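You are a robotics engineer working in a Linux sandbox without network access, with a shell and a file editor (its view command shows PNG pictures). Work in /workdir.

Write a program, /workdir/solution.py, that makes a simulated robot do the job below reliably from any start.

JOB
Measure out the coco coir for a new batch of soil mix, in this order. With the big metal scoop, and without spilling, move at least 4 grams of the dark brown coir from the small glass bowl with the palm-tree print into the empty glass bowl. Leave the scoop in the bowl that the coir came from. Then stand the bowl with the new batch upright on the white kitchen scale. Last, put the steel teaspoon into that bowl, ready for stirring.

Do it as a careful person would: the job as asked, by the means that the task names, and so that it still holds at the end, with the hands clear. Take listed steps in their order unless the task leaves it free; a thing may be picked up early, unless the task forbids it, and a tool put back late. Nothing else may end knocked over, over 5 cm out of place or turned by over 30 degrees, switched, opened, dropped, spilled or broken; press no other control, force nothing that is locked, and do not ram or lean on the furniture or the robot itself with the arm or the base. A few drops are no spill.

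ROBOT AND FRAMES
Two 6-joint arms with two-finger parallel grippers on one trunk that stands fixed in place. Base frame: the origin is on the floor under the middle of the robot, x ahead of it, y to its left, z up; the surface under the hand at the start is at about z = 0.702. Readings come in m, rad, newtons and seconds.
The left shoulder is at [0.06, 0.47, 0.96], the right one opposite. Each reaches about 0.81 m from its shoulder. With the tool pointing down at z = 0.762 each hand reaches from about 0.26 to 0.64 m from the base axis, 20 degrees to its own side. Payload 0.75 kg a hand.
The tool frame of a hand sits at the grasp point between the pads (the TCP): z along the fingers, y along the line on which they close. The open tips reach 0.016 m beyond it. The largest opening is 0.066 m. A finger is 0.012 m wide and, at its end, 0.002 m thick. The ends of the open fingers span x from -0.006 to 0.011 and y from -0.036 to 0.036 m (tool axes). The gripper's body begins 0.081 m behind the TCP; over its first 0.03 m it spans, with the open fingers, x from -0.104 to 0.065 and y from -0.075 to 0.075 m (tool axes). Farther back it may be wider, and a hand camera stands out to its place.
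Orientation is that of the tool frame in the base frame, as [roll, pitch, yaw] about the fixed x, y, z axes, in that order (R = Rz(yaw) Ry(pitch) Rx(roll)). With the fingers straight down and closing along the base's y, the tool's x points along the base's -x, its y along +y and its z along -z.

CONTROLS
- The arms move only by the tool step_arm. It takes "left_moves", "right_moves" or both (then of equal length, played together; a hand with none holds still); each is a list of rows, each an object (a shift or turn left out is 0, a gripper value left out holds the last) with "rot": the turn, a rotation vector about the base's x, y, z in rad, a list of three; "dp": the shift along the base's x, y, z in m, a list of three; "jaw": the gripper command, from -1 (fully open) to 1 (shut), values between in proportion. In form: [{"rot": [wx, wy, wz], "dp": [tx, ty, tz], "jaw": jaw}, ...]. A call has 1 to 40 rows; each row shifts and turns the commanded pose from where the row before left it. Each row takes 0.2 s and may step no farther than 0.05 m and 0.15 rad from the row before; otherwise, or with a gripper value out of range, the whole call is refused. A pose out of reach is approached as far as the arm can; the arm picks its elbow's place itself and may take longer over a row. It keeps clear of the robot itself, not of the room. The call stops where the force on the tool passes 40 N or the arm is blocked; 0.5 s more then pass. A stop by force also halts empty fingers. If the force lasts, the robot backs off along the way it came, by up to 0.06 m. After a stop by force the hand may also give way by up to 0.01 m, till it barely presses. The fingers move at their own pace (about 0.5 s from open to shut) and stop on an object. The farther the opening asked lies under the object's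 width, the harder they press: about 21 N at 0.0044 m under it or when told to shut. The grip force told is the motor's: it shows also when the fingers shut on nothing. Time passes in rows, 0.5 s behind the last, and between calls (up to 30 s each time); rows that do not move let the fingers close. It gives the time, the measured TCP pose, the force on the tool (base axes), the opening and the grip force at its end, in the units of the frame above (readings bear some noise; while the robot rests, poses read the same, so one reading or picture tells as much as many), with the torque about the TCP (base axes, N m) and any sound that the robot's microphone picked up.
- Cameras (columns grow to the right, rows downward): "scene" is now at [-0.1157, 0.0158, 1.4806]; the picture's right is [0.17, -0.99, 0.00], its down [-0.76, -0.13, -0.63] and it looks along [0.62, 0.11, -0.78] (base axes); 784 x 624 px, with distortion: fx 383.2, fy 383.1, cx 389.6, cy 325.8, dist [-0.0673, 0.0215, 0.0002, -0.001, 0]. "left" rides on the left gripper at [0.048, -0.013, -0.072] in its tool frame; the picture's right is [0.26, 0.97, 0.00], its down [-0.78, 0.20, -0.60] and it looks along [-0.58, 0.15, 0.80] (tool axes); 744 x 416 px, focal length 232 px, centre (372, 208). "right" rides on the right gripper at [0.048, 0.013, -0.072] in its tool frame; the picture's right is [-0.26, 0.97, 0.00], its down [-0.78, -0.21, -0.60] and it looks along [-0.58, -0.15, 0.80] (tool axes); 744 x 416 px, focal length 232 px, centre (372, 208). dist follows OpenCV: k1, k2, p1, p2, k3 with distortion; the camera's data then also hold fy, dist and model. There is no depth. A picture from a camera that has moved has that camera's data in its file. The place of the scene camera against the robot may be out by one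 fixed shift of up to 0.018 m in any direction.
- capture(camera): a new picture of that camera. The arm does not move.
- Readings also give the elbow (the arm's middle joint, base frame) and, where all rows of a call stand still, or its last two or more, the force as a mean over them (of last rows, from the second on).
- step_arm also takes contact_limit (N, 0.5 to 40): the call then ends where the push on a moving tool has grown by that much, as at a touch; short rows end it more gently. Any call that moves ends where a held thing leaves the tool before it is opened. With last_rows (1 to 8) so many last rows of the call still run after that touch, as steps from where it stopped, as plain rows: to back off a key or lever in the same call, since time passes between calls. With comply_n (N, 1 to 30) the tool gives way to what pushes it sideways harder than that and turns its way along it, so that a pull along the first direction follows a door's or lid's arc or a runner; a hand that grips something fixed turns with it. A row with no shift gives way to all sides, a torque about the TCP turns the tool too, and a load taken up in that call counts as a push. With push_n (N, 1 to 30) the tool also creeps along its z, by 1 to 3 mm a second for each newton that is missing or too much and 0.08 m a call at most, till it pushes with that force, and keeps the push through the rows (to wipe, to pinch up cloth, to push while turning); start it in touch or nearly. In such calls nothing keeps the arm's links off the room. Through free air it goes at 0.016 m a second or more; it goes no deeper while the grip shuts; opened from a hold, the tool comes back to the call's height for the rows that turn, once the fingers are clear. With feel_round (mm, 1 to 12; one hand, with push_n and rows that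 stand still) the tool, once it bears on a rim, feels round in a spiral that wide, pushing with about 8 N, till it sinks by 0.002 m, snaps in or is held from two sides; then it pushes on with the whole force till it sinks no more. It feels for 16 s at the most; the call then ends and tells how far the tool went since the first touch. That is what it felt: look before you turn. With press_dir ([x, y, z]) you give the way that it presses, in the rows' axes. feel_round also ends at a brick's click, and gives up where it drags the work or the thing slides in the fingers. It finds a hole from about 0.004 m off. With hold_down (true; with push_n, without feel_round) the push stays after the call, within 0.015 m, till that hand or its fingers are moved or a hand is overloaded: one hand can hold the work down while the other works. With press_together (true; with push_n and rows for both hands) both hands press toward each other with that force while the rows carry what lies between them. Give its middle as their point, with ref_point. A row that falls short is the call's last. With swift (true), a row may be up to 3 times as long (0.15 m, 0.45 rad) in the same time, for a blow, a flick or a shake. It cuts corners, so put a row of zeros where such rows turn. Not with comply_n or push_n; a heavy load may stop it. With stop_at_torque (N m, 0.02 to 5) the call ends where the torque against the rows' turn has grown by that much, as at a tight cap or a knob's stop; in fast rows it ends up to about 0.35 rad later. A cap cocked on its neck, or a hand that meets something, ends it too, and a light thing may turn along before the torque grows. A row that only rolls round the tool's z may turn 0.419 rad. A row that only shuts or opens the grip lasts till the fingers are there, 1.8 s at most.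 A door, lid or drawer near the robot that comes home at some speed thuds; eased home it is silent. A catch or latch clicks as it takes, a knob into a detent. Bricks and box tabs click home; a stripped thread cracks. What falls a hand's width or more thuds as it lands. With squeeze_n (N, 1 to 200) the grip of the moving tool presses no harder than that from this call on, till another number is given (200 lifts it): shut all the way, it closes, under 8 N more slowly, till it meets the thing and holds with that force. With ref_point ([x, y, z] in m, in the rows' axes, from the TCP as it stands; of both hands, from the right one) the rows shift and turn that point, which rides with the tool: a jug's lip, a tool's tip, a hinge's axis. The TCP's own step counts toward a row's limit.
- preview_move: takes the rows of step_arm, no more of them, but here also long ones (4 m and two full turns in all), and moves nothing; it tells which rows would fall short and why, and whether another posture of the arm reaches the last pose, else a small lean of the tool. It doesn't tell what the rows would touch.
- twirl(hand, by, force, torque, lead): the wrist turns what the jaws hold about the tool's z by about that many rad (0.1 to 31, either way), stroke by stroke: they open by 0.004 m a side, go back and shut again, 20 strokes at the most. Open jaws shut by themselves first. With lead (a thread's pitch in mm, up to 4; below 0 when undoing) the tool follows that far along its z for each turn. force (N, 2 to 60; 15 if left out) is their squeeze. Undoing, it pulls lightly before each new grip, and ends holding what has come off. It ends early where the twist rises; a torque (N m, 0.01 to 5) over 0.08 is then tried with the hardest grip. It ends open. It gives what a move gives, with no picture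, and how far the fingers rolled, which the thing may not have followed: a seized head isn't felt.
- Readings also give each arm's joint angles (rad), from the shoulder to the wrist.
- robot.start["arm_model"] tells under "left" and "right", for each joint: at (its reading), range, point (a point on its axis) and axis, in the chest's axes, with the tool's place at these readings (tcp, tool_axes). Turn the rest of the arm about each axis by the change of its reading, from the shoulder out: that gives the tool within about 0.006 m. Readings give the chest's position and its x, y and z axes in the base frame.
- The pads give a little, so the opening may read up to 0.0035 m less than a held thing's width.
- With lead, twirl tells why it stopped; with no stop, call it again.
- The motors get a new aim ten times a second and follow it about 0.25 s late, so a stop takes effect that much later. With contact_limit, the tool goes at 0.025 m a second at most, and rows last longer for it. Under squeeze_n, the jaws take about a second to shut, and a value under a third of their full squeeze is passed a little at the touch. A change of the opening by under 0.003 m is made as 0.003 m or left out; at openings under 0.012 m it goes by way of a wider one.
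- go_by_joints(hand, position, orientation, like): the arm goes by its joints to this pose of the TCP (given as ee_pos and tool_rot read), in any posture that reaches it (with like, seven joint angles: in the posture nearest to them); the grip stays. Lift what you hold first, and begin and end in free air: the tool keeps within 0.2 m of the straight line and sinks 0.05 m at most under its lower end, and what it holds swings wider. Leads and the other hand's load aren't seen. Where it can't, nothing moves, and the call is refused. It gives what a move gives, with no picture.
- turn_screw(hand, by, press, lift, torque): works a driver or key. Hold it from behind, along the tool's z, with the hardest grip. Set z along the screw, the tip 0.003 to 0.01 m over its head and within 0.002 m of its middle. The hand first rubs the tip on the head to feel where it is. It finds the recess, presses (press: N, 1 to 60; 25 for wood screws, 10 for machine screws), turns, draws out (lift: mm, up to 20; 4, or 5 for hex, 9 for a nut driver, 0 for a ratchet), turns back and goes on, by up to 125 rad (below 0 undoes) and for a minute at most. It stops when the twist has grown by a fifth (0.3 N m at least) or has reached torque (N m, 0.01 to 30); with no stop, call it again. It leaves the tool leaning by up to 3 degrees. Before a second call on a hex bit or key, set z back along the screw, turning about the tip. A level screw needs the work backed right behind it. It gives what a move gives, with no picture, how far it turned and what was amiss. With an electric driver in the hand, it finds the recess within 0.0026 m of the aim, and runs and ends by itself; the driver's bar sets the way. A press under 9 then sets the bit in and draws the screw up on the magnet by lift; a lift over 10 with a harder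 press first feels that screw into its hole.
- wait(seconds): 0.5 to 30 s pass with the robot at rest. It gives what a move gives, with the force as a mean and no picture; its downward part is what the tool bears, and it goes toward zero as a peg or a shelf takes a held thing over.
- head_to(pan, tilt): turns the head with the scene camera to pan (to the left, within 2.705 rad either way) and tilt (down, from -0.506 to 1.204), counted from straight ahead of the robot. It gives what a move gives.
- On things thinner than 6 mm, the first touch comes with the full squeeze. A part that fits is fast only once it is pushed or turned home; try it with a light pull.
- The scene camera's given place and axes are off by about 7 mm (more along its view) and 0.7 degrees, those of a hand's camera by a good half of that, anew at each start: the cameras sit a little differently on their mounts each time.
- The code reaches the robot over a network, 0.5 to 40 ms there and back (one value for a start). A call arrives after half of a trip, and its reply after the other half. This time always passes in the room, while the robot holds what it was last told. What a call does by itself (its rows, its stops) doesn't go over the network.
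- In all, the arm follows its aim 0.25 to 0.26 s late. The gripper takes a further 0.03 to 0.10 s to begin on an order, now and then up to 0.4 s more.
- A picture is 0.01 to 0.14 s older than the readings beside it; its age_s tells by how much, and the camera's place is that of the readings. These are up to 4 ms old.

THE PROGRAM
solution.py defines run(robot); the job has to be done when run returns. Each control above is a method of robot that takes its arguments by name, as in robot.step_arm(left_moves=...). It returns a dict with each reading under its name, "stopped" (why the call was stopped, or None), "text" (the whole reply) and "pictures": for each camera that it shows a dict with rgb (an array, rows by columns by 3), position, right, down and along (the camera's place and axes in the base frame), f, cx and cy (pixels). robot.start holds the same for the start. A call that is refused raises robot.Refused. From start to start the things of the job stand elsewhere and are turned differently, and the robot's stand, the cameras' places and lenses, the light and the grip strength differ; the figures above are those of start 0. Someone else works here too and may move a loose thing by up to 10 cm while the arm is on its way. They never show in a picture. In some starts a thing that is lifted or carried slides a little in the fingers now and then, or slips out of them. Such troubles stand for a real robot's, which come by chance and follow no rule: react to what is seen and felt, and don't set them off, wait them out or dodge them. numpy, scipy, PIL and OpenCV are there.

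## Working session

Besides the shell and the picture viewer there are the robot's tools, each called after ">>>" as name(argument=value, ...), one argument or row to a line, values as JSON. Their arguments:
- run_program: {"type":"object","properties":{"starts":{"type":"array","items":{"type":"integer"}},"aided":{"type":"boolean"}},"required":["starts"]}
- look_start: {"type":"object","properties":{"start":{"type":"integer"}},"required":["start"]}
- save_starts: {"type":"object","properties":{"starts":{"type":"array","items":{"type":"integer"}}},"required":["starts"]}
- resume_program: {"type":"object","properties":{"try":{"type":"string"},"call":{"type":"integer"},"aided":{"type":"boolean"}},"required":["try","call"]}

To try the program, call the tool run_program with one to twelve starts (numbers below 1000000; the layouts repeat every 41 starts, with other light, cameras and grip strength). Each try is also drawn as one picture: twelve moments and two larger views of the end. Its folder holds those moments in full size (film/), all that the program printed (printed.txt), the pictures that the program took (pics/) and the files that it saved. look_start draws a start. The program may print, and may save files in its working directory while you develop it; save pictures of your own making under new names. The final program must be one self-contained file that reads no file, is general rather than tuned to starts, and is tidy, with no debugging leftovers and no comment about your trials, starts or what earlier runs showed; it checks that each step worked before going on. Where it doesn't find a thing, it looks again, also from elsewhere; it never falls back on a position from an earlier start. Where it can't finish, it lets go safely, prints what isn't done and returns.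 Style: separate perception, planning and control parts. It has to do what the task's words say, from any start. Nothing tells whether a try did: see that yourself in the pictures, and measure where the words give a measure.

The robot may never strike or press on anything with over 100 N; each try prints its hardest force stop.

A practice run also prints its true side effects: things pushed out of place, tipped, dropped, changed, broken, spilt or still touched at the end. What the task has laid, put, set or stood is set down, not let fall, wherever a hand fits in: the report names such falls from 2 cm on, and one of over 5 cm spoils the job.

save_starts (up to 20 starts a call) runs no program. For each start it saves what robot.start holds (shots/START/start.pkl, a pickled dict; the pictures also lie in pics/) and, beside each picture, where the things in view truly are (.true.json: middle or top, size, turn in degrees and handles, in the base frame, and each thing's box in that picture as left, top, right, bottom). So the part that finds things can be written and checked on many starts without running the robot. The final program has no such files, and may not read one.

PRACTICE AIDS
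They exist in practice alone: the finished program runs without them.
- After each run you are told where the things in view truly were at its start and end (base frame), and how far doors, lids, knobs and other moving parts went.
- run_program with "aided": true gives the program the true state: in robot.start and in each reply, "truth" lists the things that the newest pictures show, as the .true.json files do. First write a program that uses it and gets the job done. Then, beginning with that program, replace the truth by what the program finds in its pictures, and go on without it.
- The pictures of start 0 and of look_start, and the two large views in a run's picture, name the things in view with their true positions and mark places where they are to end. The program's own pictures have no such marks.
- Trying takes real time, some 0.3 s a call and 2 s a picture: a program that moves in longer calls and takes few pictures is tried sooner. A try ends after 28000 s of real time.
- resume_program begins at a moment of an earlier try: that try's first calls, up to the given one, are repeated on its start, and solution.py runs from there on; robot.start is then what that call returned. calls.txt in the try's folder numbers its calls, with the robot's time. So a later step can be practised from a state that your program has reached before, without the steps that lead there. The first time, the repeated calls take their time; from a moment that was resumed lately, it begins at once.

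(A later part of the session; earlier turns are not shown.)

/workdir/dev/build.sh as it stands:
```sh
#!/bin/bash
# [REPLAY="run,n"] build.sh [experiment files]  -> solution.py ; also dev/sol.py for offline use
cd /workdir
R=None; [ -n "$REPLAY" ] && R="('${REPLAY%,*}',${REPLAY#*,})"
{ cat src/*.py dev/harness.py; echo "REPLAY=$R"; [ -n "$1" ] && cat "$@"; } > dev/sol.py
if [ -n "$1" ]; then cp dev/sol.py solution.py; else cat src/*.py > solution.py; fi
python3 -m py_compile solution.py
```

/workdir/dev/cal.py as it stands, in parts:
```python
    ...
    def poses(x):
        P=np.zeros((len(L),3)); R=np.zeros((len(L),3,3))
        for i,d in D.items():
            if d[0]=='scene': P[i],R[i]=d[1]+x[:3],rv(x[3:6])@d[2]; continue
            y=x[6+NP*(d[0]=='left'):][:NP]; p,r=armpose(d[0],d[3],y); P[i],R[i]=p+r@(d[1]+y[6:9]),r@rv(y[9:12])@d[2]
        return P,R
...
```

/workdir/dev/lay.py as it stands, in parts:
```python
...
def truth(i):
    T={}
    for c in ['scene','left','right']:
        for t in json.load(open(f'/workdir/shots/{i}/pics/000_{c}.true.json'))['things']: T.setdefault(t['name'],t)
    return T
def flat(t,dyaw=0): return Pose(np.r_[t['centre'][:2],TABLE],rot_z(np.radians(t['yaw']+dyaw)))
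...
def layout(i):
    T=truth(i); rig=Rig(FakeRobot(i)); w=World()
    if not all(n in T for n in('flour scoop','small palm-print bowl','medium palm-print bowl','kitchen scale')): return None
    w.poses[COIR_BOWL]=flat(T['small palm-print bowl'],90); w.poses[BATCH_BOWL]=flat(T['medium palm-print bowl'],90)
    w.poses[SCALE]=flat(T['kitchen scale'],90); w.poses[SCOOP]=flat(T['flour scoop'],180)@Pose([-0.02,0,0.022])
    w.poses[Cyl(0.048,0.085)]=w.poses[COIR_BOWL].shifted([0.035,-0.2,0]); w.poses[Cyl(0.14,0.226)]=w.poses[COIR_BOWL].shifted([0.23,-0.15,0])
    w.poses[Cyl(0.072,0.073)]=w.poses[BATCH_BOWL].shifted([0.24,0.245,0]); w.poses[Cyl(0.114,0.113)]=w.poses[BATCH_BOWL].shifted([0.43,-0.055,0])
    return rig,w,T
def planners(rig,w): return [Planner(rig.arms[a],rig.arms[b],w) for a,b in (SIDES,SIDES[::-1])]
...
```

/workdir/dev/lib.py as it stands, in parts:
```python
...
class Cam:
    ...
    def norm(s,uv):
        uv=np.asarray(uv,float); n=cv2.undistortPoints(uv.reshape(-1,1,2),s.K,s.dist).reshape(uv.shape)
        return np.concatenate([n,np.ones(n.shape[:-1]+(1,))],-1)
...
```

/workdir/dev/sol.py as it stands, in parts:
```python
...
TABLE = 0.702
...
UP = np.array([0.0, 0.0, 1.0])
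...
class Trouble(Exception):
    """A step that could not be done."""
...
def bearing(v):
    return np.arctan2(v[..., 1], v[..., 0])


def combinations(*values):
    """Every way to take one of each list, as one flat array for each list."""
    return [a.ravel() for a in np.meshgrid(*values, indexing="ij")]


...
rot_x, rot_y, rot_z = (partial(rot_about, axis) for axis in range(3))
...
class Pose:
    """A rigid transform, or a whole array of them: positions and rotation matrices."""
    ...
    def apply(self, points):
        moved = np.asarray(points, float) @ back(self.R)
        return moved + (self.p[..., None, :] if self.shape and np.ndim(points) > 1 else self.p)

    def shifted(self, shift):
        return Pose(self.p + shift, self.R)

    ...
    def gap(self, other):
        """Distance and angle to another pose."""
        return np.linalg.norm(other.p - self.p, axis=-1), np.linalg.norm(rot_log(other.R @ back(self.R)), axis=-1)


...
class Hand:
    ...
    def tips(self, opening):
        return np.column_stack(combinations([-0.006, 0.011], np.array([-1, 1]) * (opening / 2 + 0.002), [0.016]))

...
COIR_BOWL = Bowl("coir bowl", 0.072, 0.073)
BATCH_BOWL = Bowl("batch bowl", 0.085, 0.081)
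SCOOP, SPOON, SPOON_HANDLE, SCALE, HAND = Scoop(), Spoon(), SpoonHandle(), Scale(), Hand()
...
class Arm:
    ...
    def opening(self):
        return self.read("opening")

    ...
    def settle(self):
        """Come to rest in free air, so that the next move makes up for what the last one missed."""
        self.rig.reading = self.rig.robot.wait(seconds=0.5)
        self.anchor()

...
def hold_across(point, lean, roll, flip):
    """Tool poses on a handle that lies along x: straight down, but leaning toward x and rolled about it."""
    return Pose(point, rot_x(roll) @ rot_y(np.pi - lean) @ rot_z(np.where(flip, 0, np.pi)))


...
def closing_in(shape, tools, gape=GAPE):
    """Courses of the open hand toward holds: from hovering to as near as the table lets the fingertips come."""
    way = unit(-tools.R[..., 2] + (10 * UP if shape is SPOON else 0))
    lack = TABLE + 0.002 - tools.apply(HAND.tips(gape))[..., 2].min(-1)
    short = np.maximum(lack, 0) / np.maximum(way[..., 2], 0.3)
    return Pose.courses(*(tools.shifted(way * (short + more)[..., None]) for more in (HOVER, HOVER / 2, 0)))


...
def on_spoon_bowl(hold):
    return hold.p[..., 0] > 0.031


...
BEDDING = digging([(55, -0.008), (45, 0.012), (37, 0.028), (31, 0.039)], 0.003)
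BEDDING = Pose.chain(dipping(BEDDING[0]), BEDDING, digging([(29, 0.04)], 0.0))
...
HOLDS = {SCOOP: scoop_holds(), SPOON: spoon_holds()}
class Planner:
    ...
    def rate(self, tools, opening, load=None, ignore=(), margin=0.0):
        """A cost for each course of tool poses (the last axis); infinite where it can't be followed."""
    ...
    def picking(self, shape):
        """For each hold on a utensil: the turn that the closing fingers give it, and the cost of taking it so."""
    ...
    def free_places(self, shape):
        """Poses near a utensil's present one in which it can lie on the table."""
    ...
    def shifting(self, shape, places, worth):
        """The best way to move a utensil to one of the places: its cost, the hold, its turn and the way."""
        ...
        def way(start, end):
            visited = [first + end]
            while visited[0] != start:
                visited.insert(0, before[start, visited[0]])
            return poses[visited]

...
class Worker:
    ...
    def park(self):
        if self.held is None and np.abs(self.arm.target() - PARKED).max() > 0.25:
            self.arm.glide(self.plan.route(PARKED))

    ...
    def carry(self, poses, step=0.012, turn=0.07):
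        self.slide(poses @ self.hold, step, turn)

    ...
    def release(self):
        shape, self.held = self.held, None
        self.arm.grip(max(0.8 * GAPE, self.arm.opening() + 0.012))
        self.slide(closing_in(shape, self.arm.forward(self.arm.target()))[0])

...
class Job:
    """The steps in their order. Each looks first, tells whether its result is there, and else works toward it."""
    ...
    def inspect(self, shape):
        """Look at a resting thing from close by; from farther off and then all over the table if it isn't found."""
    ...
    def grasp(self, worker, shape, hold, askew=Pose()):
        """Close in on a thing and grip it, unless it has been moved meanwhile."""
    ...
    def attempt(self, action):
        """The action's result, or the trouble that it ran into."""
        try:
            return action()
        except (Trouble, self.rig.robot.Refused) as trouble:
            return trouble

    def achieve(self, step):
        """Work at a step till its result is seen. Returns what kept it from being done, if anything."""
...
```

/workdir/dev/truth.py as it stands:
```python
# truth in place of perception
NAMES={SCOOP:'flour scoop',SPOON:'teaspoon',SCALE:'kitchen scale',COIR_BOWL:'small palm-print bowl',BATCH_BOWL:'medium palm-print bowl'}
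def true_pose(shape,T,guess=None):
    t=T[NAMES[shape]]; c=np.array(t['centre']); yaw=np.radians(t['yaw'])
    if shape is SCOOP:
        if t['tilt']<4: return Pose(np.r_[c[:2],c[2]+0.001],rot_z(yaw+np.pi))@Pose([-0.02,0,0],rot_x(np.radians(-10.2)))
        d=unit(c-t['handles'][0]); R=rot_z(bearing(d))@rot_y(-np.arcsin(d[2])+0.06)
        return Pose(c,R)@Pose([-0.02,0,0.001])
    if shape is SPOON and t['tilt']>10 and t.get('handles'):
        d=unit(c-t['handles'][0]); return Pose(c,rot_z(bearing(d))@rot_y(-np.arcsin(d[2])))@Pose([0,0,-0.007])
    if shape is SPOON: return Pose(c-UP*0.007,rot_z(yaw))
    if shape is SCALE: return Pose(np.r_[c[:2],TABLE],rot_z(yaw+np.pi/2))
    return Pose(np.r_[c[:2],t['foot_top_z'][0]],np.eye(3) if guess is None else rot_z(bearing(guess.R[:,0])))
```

```bash
cd /workdir && export OMP_NUM_THREADS=1 OPENBLAS_NUM_THREADS=1 && cat > dev/bowlpinch.py <<'E'
# survey, then shift the teaspoon by its bowl again and again
def _work(self):
    self.achieve(self.survey)
    rng=np.random.default_rng(int(abs(self.poses[SPOON].p[0])*1e5))
    holds,awk,skews=HOLDS[SPOON]
    home=self.poses[SPOON].p.copy()
    def once():
        self.inspect(SPOON)
        lean=np.abs(holds.R[:,0,2])
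        sk=skews[[rng.integers(len(skews))]]
        HOLDS[SPOON]=(holds,np.where(on_spoon_bowl(holds),awk-2*lean,np.inf),sk)
        opts=[]
        for w in self.workers:
            places=w.plan.free_places(SPOON); d,a=self.poses[SPOON].gap(places)
            worth=5*np.linalg.norm(places.p-(home-[0.04,0,0]),axis=1)+5*np.abs(d-0.06)+0.3*a
            if np.isfinite(w.plan.picking(SPOON)[1]).any(): opts.append((w.plan.shifting(SPOON,places,worth),w))
        opts=[o for o in opts if np.isfinite(o[0][0])]
        if not opts: raise Trouble('no pinch')
        (c,hold,askew,way),w=min(opts,key=lambda o:o[0][0])
        T=lambda:(lambda t:f"({t['centre'][0]:.3f},{t['centre'][1]:.3f},{t['centre'][2]:.3f}) y{t['yaw']:.0f} t{t['tilt']}")(self.rig.robot.truth['teaspoon'])
        print(f"{w.arm.side[0]} lean{np.degrees(np.arcsin(hold.R[0,2])):.0f} skew{np.degrees(sk[0]):.0f}",end=' ')
        try: self.grasp(w,SPOON,hold,askew)
        finally: print(f"o{w.arm.opening()*1000:.0f} t{self.rig.robot.truth['teaspoon']['tilt']}",end=' ')
        w.carry(way[1:-1]); w.arm.settle(); w.carry(way[-1],0.008); z=self.rig.robot.truth['teaspoon']['centre'][2]; w.release()
        self.inspect(SPOON); t=self.rig.robot.truth['teaspoon']
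        print(f"z{z} off {np.linalg.norm(np.array(t['centre'][:2])-way[-1].p[:2])*1000:.0f}mm {(t['yaw']-np.degrees(bearing(way[-1].R[:,0]))+180)%360-180:.0f}deg tilt{t['tilt']}")
    for _ in range(5):
        if self.attempt(once):
            for w in self.workers: self.attempt(w.withdraw)
    for w in self.workers: self.attempt(w.park)
Job.work=_work
E
dev/build.sh dev/truth.py dev/trace.py dev/bowlpinch.py
```

```text
(no output)
```

>>> run_program(
  starts=[0,5,12,13,21],
  aided=true,
)

```text
start 0: the program ran to its end; ended at 221 s after 120 calls; force stops 0; side effects: none; picture: runs/056_start0/film.png
truly, at the start (base frame, m): flour scoop middle [0.262, -0.164, 0.723], turned 142.0 degrees; small palm-print bowl middle [0.46, -0.07, 0.738], turned -90.0 degrees; medium palm-print bowl middle [0.37, 0.1, 0.742], turned -90.0 degrees; kitchen scale pan top [0.338, 0.29, 0.72], turned -90.0 degrees; teaspoon middle [0.554, 0.096, 0.709], turned 19.0 degrees; kitchen scale tare button middle [0.234, 0.235, 0.721], slid to -0.0 (shut 0.0, open 0.002); kitchen scale middle [0.32, 0.29, 0.711], turned -90.0 degrees; small nursery pot middle [0.495, -0.27, 0.744], turned -90.0 degrees
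truly, at the end (base frame, m): flour scoop middle [0.262, -0.164, 0.723], turned 142.0 degrees; small palm-print bowl middle [0.46, -0.07, 0.738], turned -90.0 degrees; medium palm-print bowl middle [0.37, 0.1, 0.742], turned -90.0 degrees; kitchen scale pan top [0.338, 0.29, 0.72], turned -90.0 degrees; teaspoon middle [0.579, 0.125, 0.709], turned 36.0 degrees; wooden spoon middle [0.25, -0.55, 0.71], turned -90.0 degrees; plain glass tumbler middle [0.515, 0.475, 0.745], turned -20.0 degrees; measuring jug middle [0.5, -0.7, 0.774], turned -70.0 degrees; kitchen scale middle [0.32, 0.29, 0.711], turned -90.0 degrees; small nursery pot middle [0.495, -0.27, 0.744], turned -90.0 degrees
truly, parts that move: kitchen scale tare button slides from 0 (shut) to 2 (open) mm: -0 at the start, -0 to -0 on the way, -0 at the end; plant mister bottle trigger turns from 0 (shut) to 20 (open) degrees: -0 at the start, -0 to -0 on the way, -0 at the end
l lean36 skew-56 o6 t61 z0.713 off 23mm 21deg tilt0
T: 90 no pinch
T: 99 no pinch
T: 108 no pinch
T: 117 no pinch

start 5: the program ran to its end; ended at 199 s after 100 calls; force stops 0; side effects: none; picture: runs/056_start5/film.png
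truly, at the start (base frame, m): flour scoop middle [0.235, -0.21, 0.723], turned -124.0 degrees; small palm-print bowl middle [0.46, -0.17, 0.738], turned -90.0 degrees; medium palm-print bowl middle [0.37, 0.0, 0.742], turned -90.0 degrees; kitchen scale pan top [0.338, 0.19, 0.72], turned -90.0 degrees; teaspoon middle [0.578, 0.045, 0.709], turned 21.0 degrees; kitchen scale tare button middle [0.234, 0.135, 0.721], slid to -0.0 (shut 0.0, open 0.002); kitchen scale middle [0.32, 0.19, 0.711], turned -90.0 degrees; small nursery pot middle [0.495, -0.37, 0.744], turned -90.0 degrees
truly, at the end (base frame, m): flour scoop middle [0.235, -0.21, 0.723], turned -124.0 degrees; small palm-print bowl middle [0.46, -0.17, 0.738], turned -90.0 degrees; medium palm-print bowl middle [0.37, 0.0, 0.742], turned -90.0 degrees; kitchen scale pan top [0.338, 0.19, 0.72], turned -90.0 degrees; teaspoon middle [0.648, 0.084, 0.709], turned 22.0 degrees; small nursery pot middle [0.495, -0.37, 0.744], turned -90.0 degrees; plain glass tumbler middle [0.515, 0.375, 0.745], turned -20.0 degrees; wooden spoon middle [0.25, -0.65, 0.71], turned -90.0 degrees; measuring jug middle [0.5, -0.8, 0.774], turned -70.0 degrees
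truly, parts that move: kitchen scale tare button slides from 0 (shut) to 2 (open) mm: -0 at the start, -0 to -0 on the way, -0 at the end
T: 62 no pinch
T: 70 no pinch
T: 77 no pinch
l lean36 skew-56 o54 t0 T: 89 the teaspoon isn't where it was
T: 99 no pinch

start 12: the program ran to its end; ended at 273 s after 150 calls; force stops 0; side effects: none; picture: runs/056_start12/film.png
truly, at the start (base frame, m): flour scoop middle [0.258, -0.123, 0.723], turned 162.0 degrees; small palm-print bowl middle [0.46, -0.07, 0.738], turned -90.0 degrees; medium palm-print bowl middle [0.37, 0.1, 0.742], turned -90.0 degrees; kitchen scale pan top [0.338, 0.29, 0.72], turned -90.0 degrees; teaspoon middle [0.557, 0.107, 0.709], turned 57.0 degrees; small nursery pot middle [0.495, -0.27, 0.744], turned -90.0 degrees; potted climbing plant middle [0.69, -0.22, 0.815], turned -90.0 degrees; kitchen scale middle [0.32, 0.29, 0.711], turned -90.0 degrees; small flamingo bowl middle [0.61, 0.345, 0.738], turned -35.0 degrees; plain glass tumbler middle [0.515, 0.475, 0.745], turned -20.0 degrees
truly, at the end (base frame, m): flour scoop middle [0.258, -0.123, 0.723], turned 162.0 degrees; small palm-print bowl middle [0.46, -0.07, 0.738], turned -90.0 degrees; medium palm-print bowl middle [0.37, 0.1, 0.742], turned -90.0 degrees; kitchen scale pan top [0.338, 0.29, 0.72], turned -90.0 degrees; teaspoon middle [0.52, 0.105, 0.709], turned 130.0 degrees; wooden spoon middle [0.25, -0.55, 0.71], turned -90.0 degrees; plain glass tumbler middle [0.515, 0.475, 0.745], turned -20.0 degrees; measuring jug middle [0.5, -0.7, 0.774], turned -70.0 degrees; kitchen scale middle [0.32, 0.29, 0.711], turned -90.0 degrees; small nursery pot middle [0.495, -0.27, 0.744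], turned -90.0 degrees
truly, parts that move: kitchen scale tare button slides from 0 (shut) to 2 (open) mm: -0 at the start, -0 to -0 on the way, -0 at the end
l lean-27 skew28 o0 t13 T: 70 the teaspoon isn't in the fingers
T: 81 no pinch
T: 88 no pinch
l lean-27 skew-56 o5 t82 z0.73 off 29mm -49deg tilt18
l lean-36 skew42 o5 t89 z0.72 off 30mm 40deg tilt18

start 13: the program ran to its end; ended at 321 s after 178 calls; force stops 0; side effects: none; picture: runs/056_start13/film.png
truly, at the start (base frame, m): flour scoop middle [0.31, -0.22, 0.723], turned 90.0 degrees; small palm-print bowl middle [0.437, -0.21, 0.738], turned 86.0 degrees; medium palm-print bowl middle [0.37, 0.0, 0.742], turned -90.0 degrees; kitchen scale pan top [0.338, 0.19, 0.72], turned -90.0 degrees; teaspoon middle [0.542, 0.059, 0.709], turned -26.0 degrees; small nursery pot middle [0.495, -0.37, 0.744], turned -90.0 degrees; kitchen scale tare button middle [0.234, 0.135, 0.721], slid to -0.0 (shut 0.0, open 0.002); kitchen scale middle [0.32, 0.19, 0.711], turned -90.0 degrees; potted climbing plant middle [0.69, -0.32, 0.815], turned -90.0 degrees
truly, at the end (base frame, m): flour scoop middle [0.31, -0.22, 0.723], turned 90.0 degrees; small palm-print bowl middle [0.437, -0.21, 0.738], turned 86.0 degrees; medium palm-print bowl middle [0.367, -0.001, 0.742], turned -88.0 degrees; kitchen scale pan top [0.338, 0.19, 0.72], turned -90.0 degrees; teaspoon middle [0.503, 0.103, 0.709], turned -78.0 degrees; small nursery pot middle [0.495, -0.37, 0.744], turned -90.0 degrees; wooden spoon middle [0.25, -0.65, 0.71], turned -90.0 degrees; plain glass tumbler middle [0.515, 0.375, 0.745], turned -20.0 degrees; measuring jug middle [0.5, -0.8, 0.774], turned -70.0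 degrees
truly, parts that move: kitchen scale tare button slides from 0 (shut) to 2 (open) mm: -0 at the start, -0 to -0 on the way, -0 at the end
l lean36 skew-28 o28 t2 z0.716 off 10mm -3deg tilt18
l lean36 skew14 o4 t53 z0.724 off 10mm 8deg tilt0
T: 119 no pinch
l lean27 skew-42 o4 t58 z0.723 off 8mm 2deg tilt18
l lean15 skew-28 o4 t71 z0.724 off 6mm 12deg tilt0

start 21: the program ran to its end; ended at 315 s after 179 calls; force stops 0; side effects: none; picture: runs/056_start21/film.png
truly, at the start (base frame, m): flour scoop middle [0.25, -0.157, 0.723], turned -4.0 degrees; small palm-print bowl middle [0.46, -0.07, 0.738], turned -90.0 degrees; medium palm-print bowl middle [0.37, 0.1, 0.742], turned -90.0 degrees; kitchen scale pan top [0.338, 0.29, 0.72], turned -90.0 degrees; teaspoon middle [0.581, 0.134, 0.709], turned 22.0 degrees; kitchen scale middle [0.32, 0.29, 0.711], turned -90.0 degrees; kitchen scale tare button middle [0.234, 0.235, 0.721], slid to -0.0 (shut 0.0, open 0.002); small nursery pot middle [0.495, -0.27, 0.744], turned -90.0 degrees; potted climbing plant middle [0.69, -0.22, 0.815], turned -90.0 degrees; small flamingo bowl middle [0.61, 0.345, 0.738], turned -35.0 degrees; plain glass tumbler middle [0.515, 0.475, 0.745], turned -20.0 degrees
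truly, at the end (base frame, m): flour scoop middle [0.25, -0.157, 0.723], turned -4.0 degrees; small palm-print bowl middle [0.46, -0.07, 0.738], turned -90.0 degrees; medium palm-print bowl middle [0.37, 0.1, 0.742], turned -90.0 degrees; kitchen scale pan top [0.338, 0.29, 0.72], turned -90.0 degrees; teaspoon middle [0.575, 0.223, 0.709], turned 64.0 degrees; wooden spoon middle [0.25, -0.55, 0.71], turned -90.0 degrees; plain glass tumbler middle [0.515, 0.475, 0.745], turned -20.0 degrees; measuring jug middle [0.5, -0.7, 0.774], turned -70.0 degrees; kitchen scale middle [0.32, 0.29, 0.711], turned -90.0 degrees; small nursery pot middle [0.495, -0.27, 0.744], turned -90.0 degrees
truly, parts that move: kitchen scale tare button slides from 0 (shut) to 2 (open) mm: -0 at the start, -0 to -0 on the way, -0 at the end
T: 61 no pinch
l lean27 skew-56 o6 t49 z0.72 off 30mm 34deg tilt5
l lean36 skew-14 o28 t5 z0.712 off 10mm 16deg tilt0
l lean36 skew-42 o5 t97 z0.713 off 30mm -2deg tilt18
l lean44 skew-56 o4 t56 z0.713 off 33mm 34deg tilt3
```

```bash
cd /workdir && export OMP_NUM_THREADS=1 OPENBLAS_NUM_THREADS=1 && cat > dev/z4.py <<'E'
from lay import *
import sol,re
cases=[]
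for l in open('/tmp/z2a.txt').readlines()+open('/tmp/z2b.txt').readlines():
    for m in re.findall(r'X\(([-\d.]+),([-\d.]+)\)',l): cases.append((int(l.split()[0]),float(m[0]),float(m[1])))
cases.append((3,.691,.084))
for i,x,y in cases:
    rig,w,T=layout(i); park(rig); pls=planners(rig,w); w.leeway=0.008
    w.poses[BATCH_BOWL]=Pose(w.poses[SCALE].apply(SCALE.PAN))
    w.poses[SCOOP]=w.poses[COIR_BOWL]@Pose(R=rot_z(-0.5))@BEDDING[-1]
    S=w.poses[SPOON]=Pose([x,y,TABLE],flat(T['teaspoon']).R)
    ok=['PINCH'] if any(np.isfinite(pl.picking(SPOON)[1]).any() for pl in pls) else []
    for name,sx,beyond in (('hook',0.047,0.0),('rake0',0.0,0.018),('rake-40',-0.04,0.012),('press-60',-0.06,0.0)):
      for pl in pls:
        hd,lean,roll,flip=combinations(np.radians(np.arange(-180,180,7.5)),np.radians([27,36,44,48,52,55]),np.radians([-20,0,20]),[False,True])
        H=Pose(S.apply([sx,0,0]),rot_z(hd))@hold_across([beyond,0,0],lean,roll,flip)@Pose([0,0,-0.016])
        H=H.shifted(np.outer(TABLE+0.003-H.apply(HAND.tips(0.0))[...,2].min(-1),UP))
        c=pl.rate(closing_in(SPOON,H,0.0)[...,::2],0.0,ignore=(SPOON,pl.other))
        if np.isfinite(c).any(): ok.append(f'{name}/{pl.arm.side[0]}:{c.min():.1f}')
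    print(i,x,y,T['teaspoon']['yaw'],ok,flush=True)
E
python3 dev/z4.py
```

```text
3 0.68 0.02 127.0 []
4 0.69 0.11 -135.0 ['hook/l:1.7']
4 0.66 0.04 -135.0 []
5 0.68 0.04 21.0 []
7 0.71 0.09 -163.0 []
7 0.61 -0.01 -163.0 ['PINCH', 'hook/l:1.3']
9 0.67 0.03 -33.0 ['press-60/l:1.0']
15 0.71 0.08 103.0 []
16 0.68 0.06 -86.0 []
16 0.65 -0.01 -86.0 []
19 0.64 -0.03 120.0 []
22 0.72 0.16 56.0 []
22 0.69 0.09 56.0 []
26 0.67 -0.02 -118.0 ['PINCH', 'hook/r:1.7']
26 0.64 0.05 -118.0 ['PINCH']
27 0.65 0.01 144.0 ['PINCH', 'hook/l:1.2']
28 0.68 0.06 -159.0 ['PINCH', 'hook/l:1.7']
29 0.64 -0.02 -124.0 []
29 0.62 0.02 -124.0 ['hook/r:2.2', 'press-60/l:1.8']
29 0.62 -0.06 -124.0 []
29 0.68 -0.02 -124.0 []
29 0.65 0.05 -124.0 []
29 0.65 -0.09 -124.0 []
38 0.66 0.04 104.0 ['hook/l:1.8']
38 0.64 -0.01 104.0 ['PINCH', 'hook/l:1.7', 'press-60/r:1.9']
38 0.67 0.11 104.0 []
38 0.67 -0.03 104.0 []
39 0.67 0.07 -133.0 []
39 0.64 -0.01 -133.0 ['PINCH', 'hook/r:1.9']
3 0.691 0.084 127.0 ['PINCH', 'hook/l:1.3']
```

```bash
cd /workdir && dev/build.sh && diff -r dev/src_2230 src; cp -r src dev/src_0200; (python3 -m pyflakes solution.py 2>/dev/null || true); awk 'length>120' solution.py | wc -l; wc -l solution.py; grep -n "underside\|truth\|open(\|pickle" solution.py
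```

```text
diff -r dev/src_2230/15_shapes.py src/15_shapes.py
167,168c167,169
<     def underside(self, x):
<         return np.interp(x, self.STATIONS[:, 0], self.STATIONS[:, 3])
---
>     def headroom(self, x):
>         """How far the fingertips may stay over their lowest and still catch it there."""
>         return np.maximum(np.interp(x, self.STATIONS[:, 0], self.STATIONS[:, 3]) - 0.001, 0.0035)
diff -r dev/src_2230/50_planning.py src/50_planning.py
111,113c111,114
< def gape_for(askew):
<     """How wide the fingers open for a thing that lies askew between them."""
<     return GAPE if abs(bearing(askew.R[:, 0])) < 0.5 else 1.5 * GAPE
---
> def gape_for(shape, hold, askew):
>     """How wide the fingers open: wider for a thing that lies askew between them, and for the teaspoon's bowl."""
>     wide = (np.abs(bearing(askew.R[..., 0])) > 0.5) | ((shape is SPOON) & on_spoon_bowl(hold))
>     return np.where(wide, 1.5 * GAPE, GAPE)
155c156,159
<     """The same for the teaspoon, with the tips of the shut fingers just over the table."""
---
>     """The same for the teaspoon, with the tips of the shut fingers just over the table.
> 
>     A pinch of its bowl only serves to draw it nearer.
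>     """
158c162
<     x, lean, roll, flip = combinations([-0.035, -0.008, 0.012], leans, rolls, [False, True])
---
>     x, lean, roll, flip = combinations([-0.035, -0.008, 0.012, 0.05], leans, rolls, [False, True])
162c166,171
<     return holds, 0.8 * lean**2 + 12 * roll**2 + 20 * np.abs(x + 0.008), np.radians(np.arange(-56, 57, 14))
---
>     awkward = 0.8 * lean**2 + 12 * roll**2 + 20 * np.abs(x + 0.008) + 2 * on_spoon_bowl(holds)
>     return holds, awkward, np.radians(np.arange(-56, 57, 14))
> 
> 
> def on_spoon_bowl(hold):
>     return hold.p[..., 0] > 0.031
280c289
<         allowed = SPOON.underside(holds.apply([0, 0, 0.012])[..., 0]) - 0.001 if shape is SPOON else 0.007
---
>         allowed = SPOON.headroom(holds.apply([0, 0, 0.012])[..., 0]) if shape is SPOON else 0.007
293c302,306
<         reach = np.array([self.reaching(shape, gripped[k], holds, gape_for(askew[k, 0])) for k in range(len(skews))])
---
>         gapes = gape_for(shape, holds, askew)
>         reach = np.empty(gapes.shape)
>         for gape in np.unique(gapes):
>             turn, hold = np.nonzero(gapes == gape)
>             reach[turn, hold] = self.reaching(shape, gripped[turn, hold], holds[hold], gape)
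424c437
<         return self.spoon_ways(holds[:, None, None])[1].min(-1)
---
>         return np.where(on_spoon_bowl(holds), np.inf, self.spoon_ways(holds[:, None, None])[1].min(-1))
diff -r dev/src_2230/60_job.py src/60_job.py
51,52c51,55
<         by_wall = self.held is SCOOP and self.hold.p[0] > 0
<         least, most = (-1, 0.008) if by_wall else GRIPPED[self.held]
---
>         least, most = GRIPPED[self.held]
>         if self.held is SCOOP and self.hold.p[0] > 0:
>             least, most = -1, 0.008
>         if self.held is SPOON and on_spoon_bowl(self.hold):
>             most = 0.042
69c72
<         self.arm.grip(0.8 * GAPE)
---
>         self.arm.grip(max(0.8 * GAPE, self.arm.opening() + 0.012))
229c232
<         gape = gape_for(askew)
---
>         gape = gape_for(shape, hold, askew)
0
2108 solution.py
418:    # Along it: x, half its width, the height of its edge and that of its underside.
```

>>> run_program(
  starts=[456,457,458,459,460,461,462,463],
)

```text
start 456: the program ran to its end; ended at 599 s after 295 calls; force stops 0; side effects: none; picture: runs/057_start456/film.png
truly, at the start (base frame, m): flour scoop middle [0.235, -0.21, 0.723], turned -124.0 degrees; small palm-print bowl middle [0.46, -0.17, 0.738], turned -90.0 degrees; medium palm-print bowl middle [0.37, 0.0, 0.742], turned -90.0 degrees; kitchen scale pan top [0.338, 0.19, 0.72], turned -90.0 degrees; teaspoon middle [0.578, 0.045, 0.709], turned 22.0 degrees; kitchen scale middle [0.32, 0.19, 0.711], turned -90.0 degrees; kitchen scale tare button middle [0.234, 0.135, 0.721], slid to -0.0 (shut 0.0, open 0.002); small nursery pot middle [0.495, -0.37, 0.744], turned -90.0 degrees; potted climbing plant middle [0.69, -0.32, 0.815], turned -90.0 degrees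; small flamingo bowl middle [0.61, 0.245, 0.738], turned -35.0 degrees; plain glass tumbler middle [0.515, 0.375, 0.745], turned -20.0 degrees
truly, at the end (base frame, m): flour scoop middle [0.423, -0.132, 0.79], turned 136.0 degrees; small palm-print bowl middle [0.46, -0.17, 0.738], turned -90.0 degrees; medium palm-print bowl middle [0.336, 0.187, 0.76], turned -94.0 degrees; kitchen scale pan top [0.338, 0.19, 0.72], turned -90.0 degrees; teaspoon middle [0.328, 0.204, 0.763], turned -43.0 degrees; small nursery pot middle [0.495, -0.37, 0.744], turned -90.0 degrees; plain glass tumbler middle [0.515, 0.375, 0.745], turned -20.0 degrees; wooden spoon middle [0.25, -0.65, 0.71], turned -90.0 degrees
truly, parts that move: kitchen scale tare button slides from 0 (shut) to 2 (open) mm: -0 at the start, -0 to -0 on the way, -0 at the end
Setback: the scoop isn't where it was.

start 457: the program ran to its end; ended at 832 s after 418 calls; force stops 0; side effects: none; picture: runs/057_start457/film.png
truly, at the start (base frame, m): flour scoop middle [0.319, -0.161, 0.723], turned 96.0 degrees; small palm-print bowl middle [0.46, -0.12, 0.738], turned -90.0 degrees; medium palm-print bowl middle [0.37, 0.05, 0.742], turned -90.0 degrees; kitchen scale pan top [0.338, 0.24, 0.72], turned -90.0 degrees; teaspoon middle [0.531, 0.095, 0.709], turned -58.0 degrees; kitchen scale tare button middle [0.234, 0.185, 0.721], slid to -0.0 (shut 0.0, open 0.002); kitchen scale middle [0.32, 0.24, 0.711], turned -90.0 degrees; small nursery pot middle [0.495, -0.32, 0.744], turned -90.0 degrees; small flamingo bowl middle [0.61, 0.295, 0.738], turned -35.0 degrees; plain glass tumbler middle [0.515, 0.425, 0.745], turned -20.0 degrees
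truly, at the end (base frame, m): flour scoop middle [0.417, -0.094, 0.789], turned 148.0 degrees; small palm-print bowl middle [0.46, -0.12, 0.738], turned -90.0 degrees; medium palm-print bowl middle [0.338, 0.239, 0.76], turned -87.0 degrees; kitchen scale pan top [0.338, 0.24, 0.72], turned -90.0 degrees; teaspoon middle [0.329, 0.245, 0.759], turned -44.0 degrees; wooden spoon middle [0.25, -0.6, 0.71], turned -90.0 degrees; plain glass tumbler middle [0.515, 0.425, 0.745], turned -20.0 degrees; small nursery pot middle [0.495, -0.32, 0.744], turned -90.0 degrees; measuring jug middle [0.5, -0.75, 0.774], turned -70.0 degrees; kitchen scale middle [0.32, 0.24, 0.711], turned -90.0 degrees
truly, parts that move: kitchen scale tare button slides from 0 (shut) to 2 (open) mm: -0 at the start, -0 to -0 on the way, -0 at the end

start 458: the program ran to its end; ended at 1070 s after 515 calls; force stops 0; side effects: none; picture: runs/057_start458/film.png
truly, at the start (base frame, m): flour scoop middle [0.308, -0.189, 0.723], turned 33.0 degrees; small palm-print bowl middle [0.51, -0.12, 0.738], turned -90.0 degrees; medium palm-print bowl middle [0.42, 0.05, 0.742], turned -90.0 degrees; kitchen scale pan top [0.388, 0.24, 0.72], turned -90.0 degrees; teaspoon middle [0.61, 0.09, 0.709], turned -163.0 degrees; kitchen scale tare button middle [0.284, 0.185, 0.721], slid to -0.0 (shut 0.0, open 0.002); kitchen scale middle [0.37, 0.24, 0.711], turned -90.0 degrees
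truly, at the end (base frame, m): flour scoop middle [0.459, -0.103, 0.791], turned 166.0 degrees; small palm-print bowl middle [0.51, -0.12, 0.738], turned -90.0 degrees; medium palm-print bowl middle [0.388, 0.239, 0.76], turned -94.0 degrees; kitchen scale pan top [0.388, 0.24, 0.72], turned -90.0 degrees; teaspoon middle [0.392, 0.253, 0.759], turned -92.0 degrees; wooden spoon middle [0.3, -0.6, 0.71], turned -90.0 degrees; plain glass tumbler middle [0.565, 0.425, 0.745], turned -20.0 degrees; small nursery pot middle [0.545, -0.32, 0.744], turned -90.0 degrees; measuring jug middle [0.55, -0.75, 0.774], turned -70.0 degrees; kitchen scale middle [0.37, 0.24, 0.711], turned -90.0 degrees
truly, parts that move: kitchen scale tare button slides from 0 (shut) to 2 (open) mm: -0 at the start, -0 to -0 on the way, -0 at the end; left table drawer slides from 0 (shut) to 300 (open) mm: 0 at the start, 0 to 0 on the way, 0 at the end

start 459: the program ran to its end; ended at 541 s after 282 calls; force stops 0; side effects: none; picture: runs/057_start459/film.png
truly, at the start (base frame, m): flour scoop middle [0.27, -0.291, 0.723], turned -81.0 degrees; small palm-print bowl middle [0.41, -0.17, 0.738], turned -90.0 degrees; medium palm-print bowl middle [0.32, 0.0, 0.742], turned -90.0 degrees; kitchen scale pan top [0.288, 0.19, 0.72], turned -90.0 degrees; teaspoon middle [0.493, 0.012, 0.709], turned -23.0 degrees; small nursery pot middle [0.445, -0.37, 0.744], turned -90.0 degrees; kitchen scale middle [0.27, 0.19, 0.711], turned -90.0 degrees; potted climbing plant middle [0.64, -0.32, 0.815], turned -90.0 degrees; small flamingo bowl middle [0.56, 0.245, 0.738], turned -35.0 degrees; plain glass tumbler middle [0.465, 0.375, 0.745], turned -20.0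 degrees
truly, at the end (base frame, m): flour scoop middle [0.379, -0.212, 0.789], turned -119.0 degrees; small palm-print bowl middle [0.41, -0.17, 0.738], turned -90.0 degrees; medium palm-print bowl middle [0.287, 0.19, 0.76], turned -88.0 degrees; kitchen scale pan top [0.288, 0.19, 0.72], turned -90.0 degrees; teaspoon middle [0.281, 0.199, 0.759], turned -67.0 degrees; small nursery pot middle [0.445, -0.37, 0.744], turned -90.0 degrees; plain glass tumbler middle [0.465, 0.375, 0.745], turned -20.0 degrees; wooden spoon middle [0.2, -0.65, 0.71], turned -90.0 degrees; measuring jug middle [0.45, -0.8, 0.774], turned -70.0 degrees; palm-print tumbler middle [0.59, 0.385, 0.745], turned 0.0 degrees; potted climbing plant middle [0.64, -0.32, 0.815], turned -90.0 degrees
truly, parts that move: kitchen scale tare button slides from 0 (shut) to 2 (open) mm: -0 at the start, -0 to -0 on the way, -0 at the end

start 460: the program ran to its end; ended at 869 s after 378 calls; force stops 0; side effects: none; picture: runs/057_start460/film.png
truly, at the start (base frame, m): flour scoop middle [0.249, -0.136, 0.723], turned 92.0 degrees; small palm-print bowl middle [0.51, -0.12, 0.738], turned -90.0 degrees; medium palm-print bowl middle [0.42, 0.05, 0.742], turned -90.0 degrees; kitchen scale pan top [0.388, 0.24, 0.72], turned -90.0 degrees; teaspoon middle [0.603, 0.103, 0.709], turned -33.0 degrees; kitchen scale tare button middle [0.284, 0.185, 0.721], slid to -0.0 (shut 0.0, open 0.002); kitchen scale middle [0.37, 0.24, 0.711], turned -90.0 degrees; small nursery pot middle [0.545, -0.32, 0.744], turned -90.0 degrees
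truly, at the end (base frame, m): flour scoop middle [0.316, -0.184, 0.723], turned 81.0 degrees; small palm-print bowl middle [0.51, -0.12, 0.738], turned -90.0 degrees; medium palm-print bowl middle [0.42, 0.05, 0.742], turned -90.0 degrees; kitchen scale pan top [0.388, 0.24, 0.72], turned -90.0 degrees; teaspoon middle [0.603, 0.103, 0.709], turned -33.0 degrees; wooden spoon middle [0.3, -0.6, 0.71], turned -90.0 degrees; plain glass tumbler middle [0.565, 0.425, 0.745], turned -20.0 degrees; small nursery pot middle [0.545, -0.32, 0.744], turned -90.0 degrees; measuring jug middle [0.55, -0.75, 0.774], turned -70.0 degrees
truly, parts that move: kitchen scale tare button slides from 0 (shut) to 2 (open) mm: -0 at the start, -0 to -0 on the way, -0 at the end
Setback: the right arm stopped: stopped in row 12 (right hand): the held thing left the tool; the commanded pose is now the measured one.
Setback: the scoop isn't seen in the hand.
Setback: the scoop isn't seen in the hand.
Setback: the scoop isn't seen in the hand.
Setback: the scoop isn't seen in the hand.
Setback: the scoop isn't seen in the hand.
Setback: the scoop isn't seen in the hand.
Setback: the scoop isn't seen in the hand.
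Setback: the scoop isn't seen in the hand.
Setback: the scoop isn't seen in the hand.
Setback: the scoop isn't seen in the hand.
Setback: the scoop isn't seen in the hand.
Setback: the scoop isn't seen in the hand.
Setback: the scoop isn't seen in the hand.
Setback: the scoop isn't seen in the hand.
Setback: the scoop isn't seen in the hand.
Stopped, since the scoop isn't seen in the hand. Not done: moving the coir into the empty bowl; leaving the scoop in the coir bowl; standing the batch on the scale; putting the teaspoon in.

start 461: the program ran to its end; ended at 564 s after 284 calls; force stops 0; side effects: none; picture: runs/057_start461/film.png
truly, at the start (base frame, m): flour scoop middle [0.27, -0.4, 0.723], turned -86.0 degrees; small palm-print bowl middle [0.41, -0.22, 0.738], turned -90.0 degrees; medium palm-print bowl middle [0.32, -0.05, 0.742], turned -90.0 degrees; kitchen scale pan top [0.288, 0.14, 0.72], turned -90.0 degrees; teaspoon middle [0.497, -0.021, 0.709], turned -36.0 degrees; kitchen scale middle [0.27, 0.14, 0.711], turned -90.0 degrees; small nursery pot middle [0.445, -0.42, 0.744], turned -90.0 degrees; potted climbing plant middle [0.64, -0.37, 0.815], turned -90.0 degrees; small flamingo bowl middle [0.56, 0.195, 0.738], turned -35.0 degrees; plain glass tumbler middle [0.465, 0.325, 0.745], turned -20.0 degrees; paper cocktail parasol middle [0.771, 0.12, 0.83], turned -85.0 degrees; palm-print tumbler middle [0.59, 0.335, 0.745], turned 0.0 degrees
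truly, at the end (base frame, m): flour scoop middle [0.375, -0.258, 0.789], turned -133.0 degrees; small palm-print bowl middle [0.41, -0.22, 0.738], turned -90.0 degrees; medium palm-print bowl middle [0.286, 0.139, 0.76], turned -87.0 degrees; kitchen scale pan top [0.288, 0.14, 0.72], turned -90.0 degrees; teaspoon middle [0.281, 0.15, 0.759], turned -65.0 degrees; small nursery pot middle [0.445, -0.42, 0.744], turned -90.0 degrees; plain glass tumbler middle [0.465, 0.325, 0.745], turned -20.0 degrees; potted climbing plant middle [0.64, -0.37, 0.815], turned -90.0 degrees; wooden spoon middle [0.2, -0.7, 0.71], turned -90.0 degrees
truly, parts that move: kitchen scale tare button slides from 0 (shut) to 2 (open) mm: -0 at the start, -0 to -0 on the way, -0 at the end

start 462: the program ran to its end; ended at 745 s after 351 calls; force stops 0; side effects: none; picture: runs/057_start462/film.png
truly, at the start (base frame, m): flour scoop middle [0.293, -0.381, 0.723], turned 113.0 degrees; small palm-print bowl middle [0.46, -0.22, 0.738], turned -90.0 degrees; medium palm-print bowl middle [0.37, -0.05, 0.742], turned -90.0 degrees; kitchen scale pan top [0.338, 0.14, 0.72], turned -90.0 degrees; teaspoon middle [0.48, 0.05, 0.709], turned -90.0 degrees; kitchen scale tare button middle [0.234, 0.085, 0.721], slid to -0.0 (shut 0.0, open 0.002); kitchen scale middle [0.32, 0.14, 0.711], turned -90.0 degrees; small nursery pot middle [0.495, -0.42, 0.744], turned -90.0 degrees; potted climbing plant middle [0.69, -0.37, 0.815], turned -90.0 degrees; small flamingo bowl middle [0.61, 0.195, 0.738], turned -35.0 degrees; plain glass tumbler middle [0.515, 0.325, 0.745], turned -20.0 degrees
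truly, at the end (base frame, m): flour scoop middle [0.41, -0.203, 0.79], turned 166.0 degrees; small palm-print bowl middle [0.46, -0.22, 0.738], turned -90.0 degrees; medium palm-print bowl middle [0.337, 0.138, 0.76], turned -98.0 degrees; kitchen scale pan top [0.338, 0.14, 0.72], turned -90.0 degrees; teaspoon middle [0.33, 0.15, 0.759], turned -52.0 degrees; small nursery pot middle [0.495, -0.42, 0.744], turned -90.0 degrees; wooden spoon middle [0.25, -0.7, 0.71], turned -90.0 degrees; plain glass tumbler middle [0.515, 0.325, 0.745], turned -20.0 degrees
truly, parts that move: kitchen scale tare button slides from 0 (shut) to 2 (open) mm: -0 at the start, -0 to -0 on the way, -0 at the end

start 463: the program ran to its end; ended at 741 s after 376 calls; force stops 0; side effects: none; picture: runs/057_start463/film.png
truly, at the start (base frame, m): flour scoop middle [0.258, -0.123, 0.723], turned 162.0 degrees; small palm-print bowl middle [0.46, -0.07, 0.738], turned -90.0 degrees; medium palm-print bowl middle [0.37, 0.1, 0.742], turned -90.0 degrees; kitchen scale pan top [0.338, 0.29, 0.72], turned -90.0 degrees; teaspoon middle [0.557, 0.107, 0.709], turned 57.0 degrees; small nursery pot middle [0.495, -0.27, 0.744], turned -90.0 degrees; kitchen scale tare button middle [0.234, 0.235, 0.721], slid to -0.0 (shut 0.0, open 0.002); kitchen scale middle [0.32, 0.29, 0.711], turned -90.0 degrees; potted climbing plant middle [0.69, -0.22, 0.815], turned -90.0 degrees
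truly, at the end (base frame, m): flour scoop middle [0.28, -0.158, 0.723], turned 156.0 degrees; small palm-print bowl middle [0.46, -0.07, 0.738], turned -90.0 degrees; medium palm-print bowl middle [0.37, 0.1, 0.742], turned -90.0 degrees; kitchen scale pan top [0.338, 0.29, 0.72], turned -90.0 degrees; teaspoon middle [0.557, 0.107, 0.709], turned 57.0 degrees; small nursery pot middle [0.495, -0.27, 0.744], turned -90.0 degrees; potted climbing plant middle [0.69, -0.22, 0.815], turned -90.0 degrees; wooden spoon middle [0.25, -0.55, 0.71], turned -90.0 degrees; plain glass tumbler middle [0.515, 0.475, 0.745], turned -20.0 degrees; kitchen scale middle [0.32, 0.29, 0.711], turned -90.0 degrees
truly, parts that move: kitchen scale tare button slides from 0 (shut) to 2 (open) mm: -0 at the start, -0 to -0 on the way, -0 at the end; plant mister bottle trigger turns from 0 (shut) to 20 (open) degrees: -0 at the start, -0 to -0 on the way, -0 at the end
Setback: the right arm stopped: stopped in row 9 (right hand): the held thing left the tool; the commanded pose is now the measured one.
Setback: the scoop isn't seen in the hand.
Setback: the scoop isn't seen in the hand.
Setback: the scoop isn't seen in the hand.
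Setback: the scoop isn't seen in the hand.
Setback: the scoop isn't seen in the hand.
Setback: the scoop isn't seen in the hand.
Setback: the scoop isn't seen in the hand.
Setback: the scoop isn't seen in the hand.
Setback: the scoop isn't seen in the hand.
Setback: the scoop isn't seen in the hand.
Setback: the scoop isn't seen in the hand.
Setback: the scoop isn't seen in the hand.
Setback: the scoop isn't seen in the hand.
Setback: the scoop isn't seen in the hand.
Setback: the scoop isn't seen in the hand.
Stopped, since the scoop isn't seen in the hand. Not done: moving the coir into the empty bowl; leaving the scoop in the coir bowl; standing the batch on the scale; putting the teaspoon in.
```

```bash
cd /workdir && for s in 460 463; do echo == $s; sed -n 45,100p runs/057_start$s/calls.txt | cut -c1-100 | tr '\n' ';'; echo; ls runs/057_start$s/pics | grep png | sed -n 14,40p | tr '\n' ' '; echo; done; grep -l "left the tool" runs/0[45]*/printed.txt
```

```text
== 460
45 73.7 s wait;46 73.8 s capture;47 77.3 s step_arm;48 78.3 s wait;49 78.4 s capture;50 85.1 s step_arm;51 86.1 s wait;52 86.2 s capture;53 88.7 s step_arm;54 88.8 s capture;55 115.2 s step_arm;56 116.3 s wait;57 116.3 s capture;58 121.5 s step_arm;59 122.5 s wait;60 122.5 s capture;61 122.6 s capture;62 128.6 s step_arm;63 130.6 s step_arm;64 131.6 s wait;65 131.6 s capture;66 131.7 s capture;67 133.0 s step_arm;68 134.1 s wait;69 135.6 s step_arm;70 136.7 s step_arm;71 140.1 s step_arm;72 142.2 s step_arm;73 143.2 s wait;74 149.9 s step_arm;75 151.0 s wait;76 151.0 s capture;77 157.0 s step_arm;78 158.0 s wait;79 158.1 s capture;80 162.4 s step_arm;81 163.4 s wait;82 163.4 s capture;83 163.5 s capture;84 170.8 s step_arm;85 171.9 s wait;86 171.9 s capture;87 178.6 s step_arm;88 179.6 s wait;89 179.6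 s capture;90 184.4 s step_arm;91 185.4 s wait;92 185.4 s capture;93 185.5 s capture;94 196.5 s step_arm;95 197.5 s wait;96 197.5 s capture;97 203.4 s step_arm;98 204.5 s wait;99 204.5 s capture;100 208.9 s step_arm;
046_left.png 049_left.png 053_left.png 057_left.png 061_left.png 065_left.png 067_scene.png 071_right.png 075_right.png 076_scene.png 081_right.png 082_scene.png 094_left.png 098_left.png 101_right.png 102_scene.png 105_left.png 109_left.png 112_right.png 113_scene.png 117_left.png 120_left.png 124_right.png 125_scene.png 128_left.png 132_left.png 135_right.png 
== 463
45 74.6 s wait;46 74.7 s capture;47 78.2 s step_arm;48 79.2 s wait;49 79.3 s capture;50 86.5 s step_arm;51 87.5 s wait;52 87.5 s capture;53 90.1 s step_arm;54 90.1 s capture;55 116.2 s step_arm;56 117.2 s wait;57 117.2 s capture;58 121.1 s step_arm;59 122.2 s wait;60 122.2 s capture;61 122.2 s capture;62 128.2 s step_arm;63 131.1 s step_arm;64 132.2 s wait;65 132.2 s capture;66 132.2 s capture;67 134.0 s step_arm;68 135.0 s wait;69 136.5 s step_arm;70 137.7 s step_arm;71 140.5 s step_arm;72 142.6 s step_arm;73 143.7 s wait;74 148.1 s step_arm;75 149.1 s wait;76 149.2 s capture;77 152.8 s step_arm;78 153.9 s wait;79 153.9 s capture;80 158.1 s step_arm;81 159.1 s wait;82 159.2 s capture;83 159.2 s capture;84 167.1 s step_arm;85 168.1 s wait;86 168.2 s capture;87 173.7 s step_arm;88 174.8 s wait;89 174.8 s capture;90 181.6 s step_arm;91 182.6 s wait;92 182.6 s capture;93 182.7 s capture;94 188.1 s step_arm;95 189.1 s wait;96 193.7 s step_arm;97 194.8 s wait;98 194.8 s capture;99 198.0 s step_arm;100 199.0 s wait;
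046_left.png 049_left.png 053_left.png 057_left.png 061_left.png 065_left.png 067_scene.png 071_right.png 074_right.png 075_scene.png 080_right.png 081_scene.png 093_left.png 096_left.png 100_right.png 101_scene.png 105_left.png 108_left.png 112_right.png 113_scene.png 119_left.png 122_left.png 126_right.png 127_scene.png 130_left.png 134_left.png 137_right.png 
runs/047_start417/printed.txt
runs/047_start420/printed.txt
runs/049_start418/printed.txt
runs/051_start429/printed.txt
runs/051_start430/printed.txt
runs/053_start447/printed.txt
runs/057_start460/printed.txt
runs/057_start463/printed.txt
```

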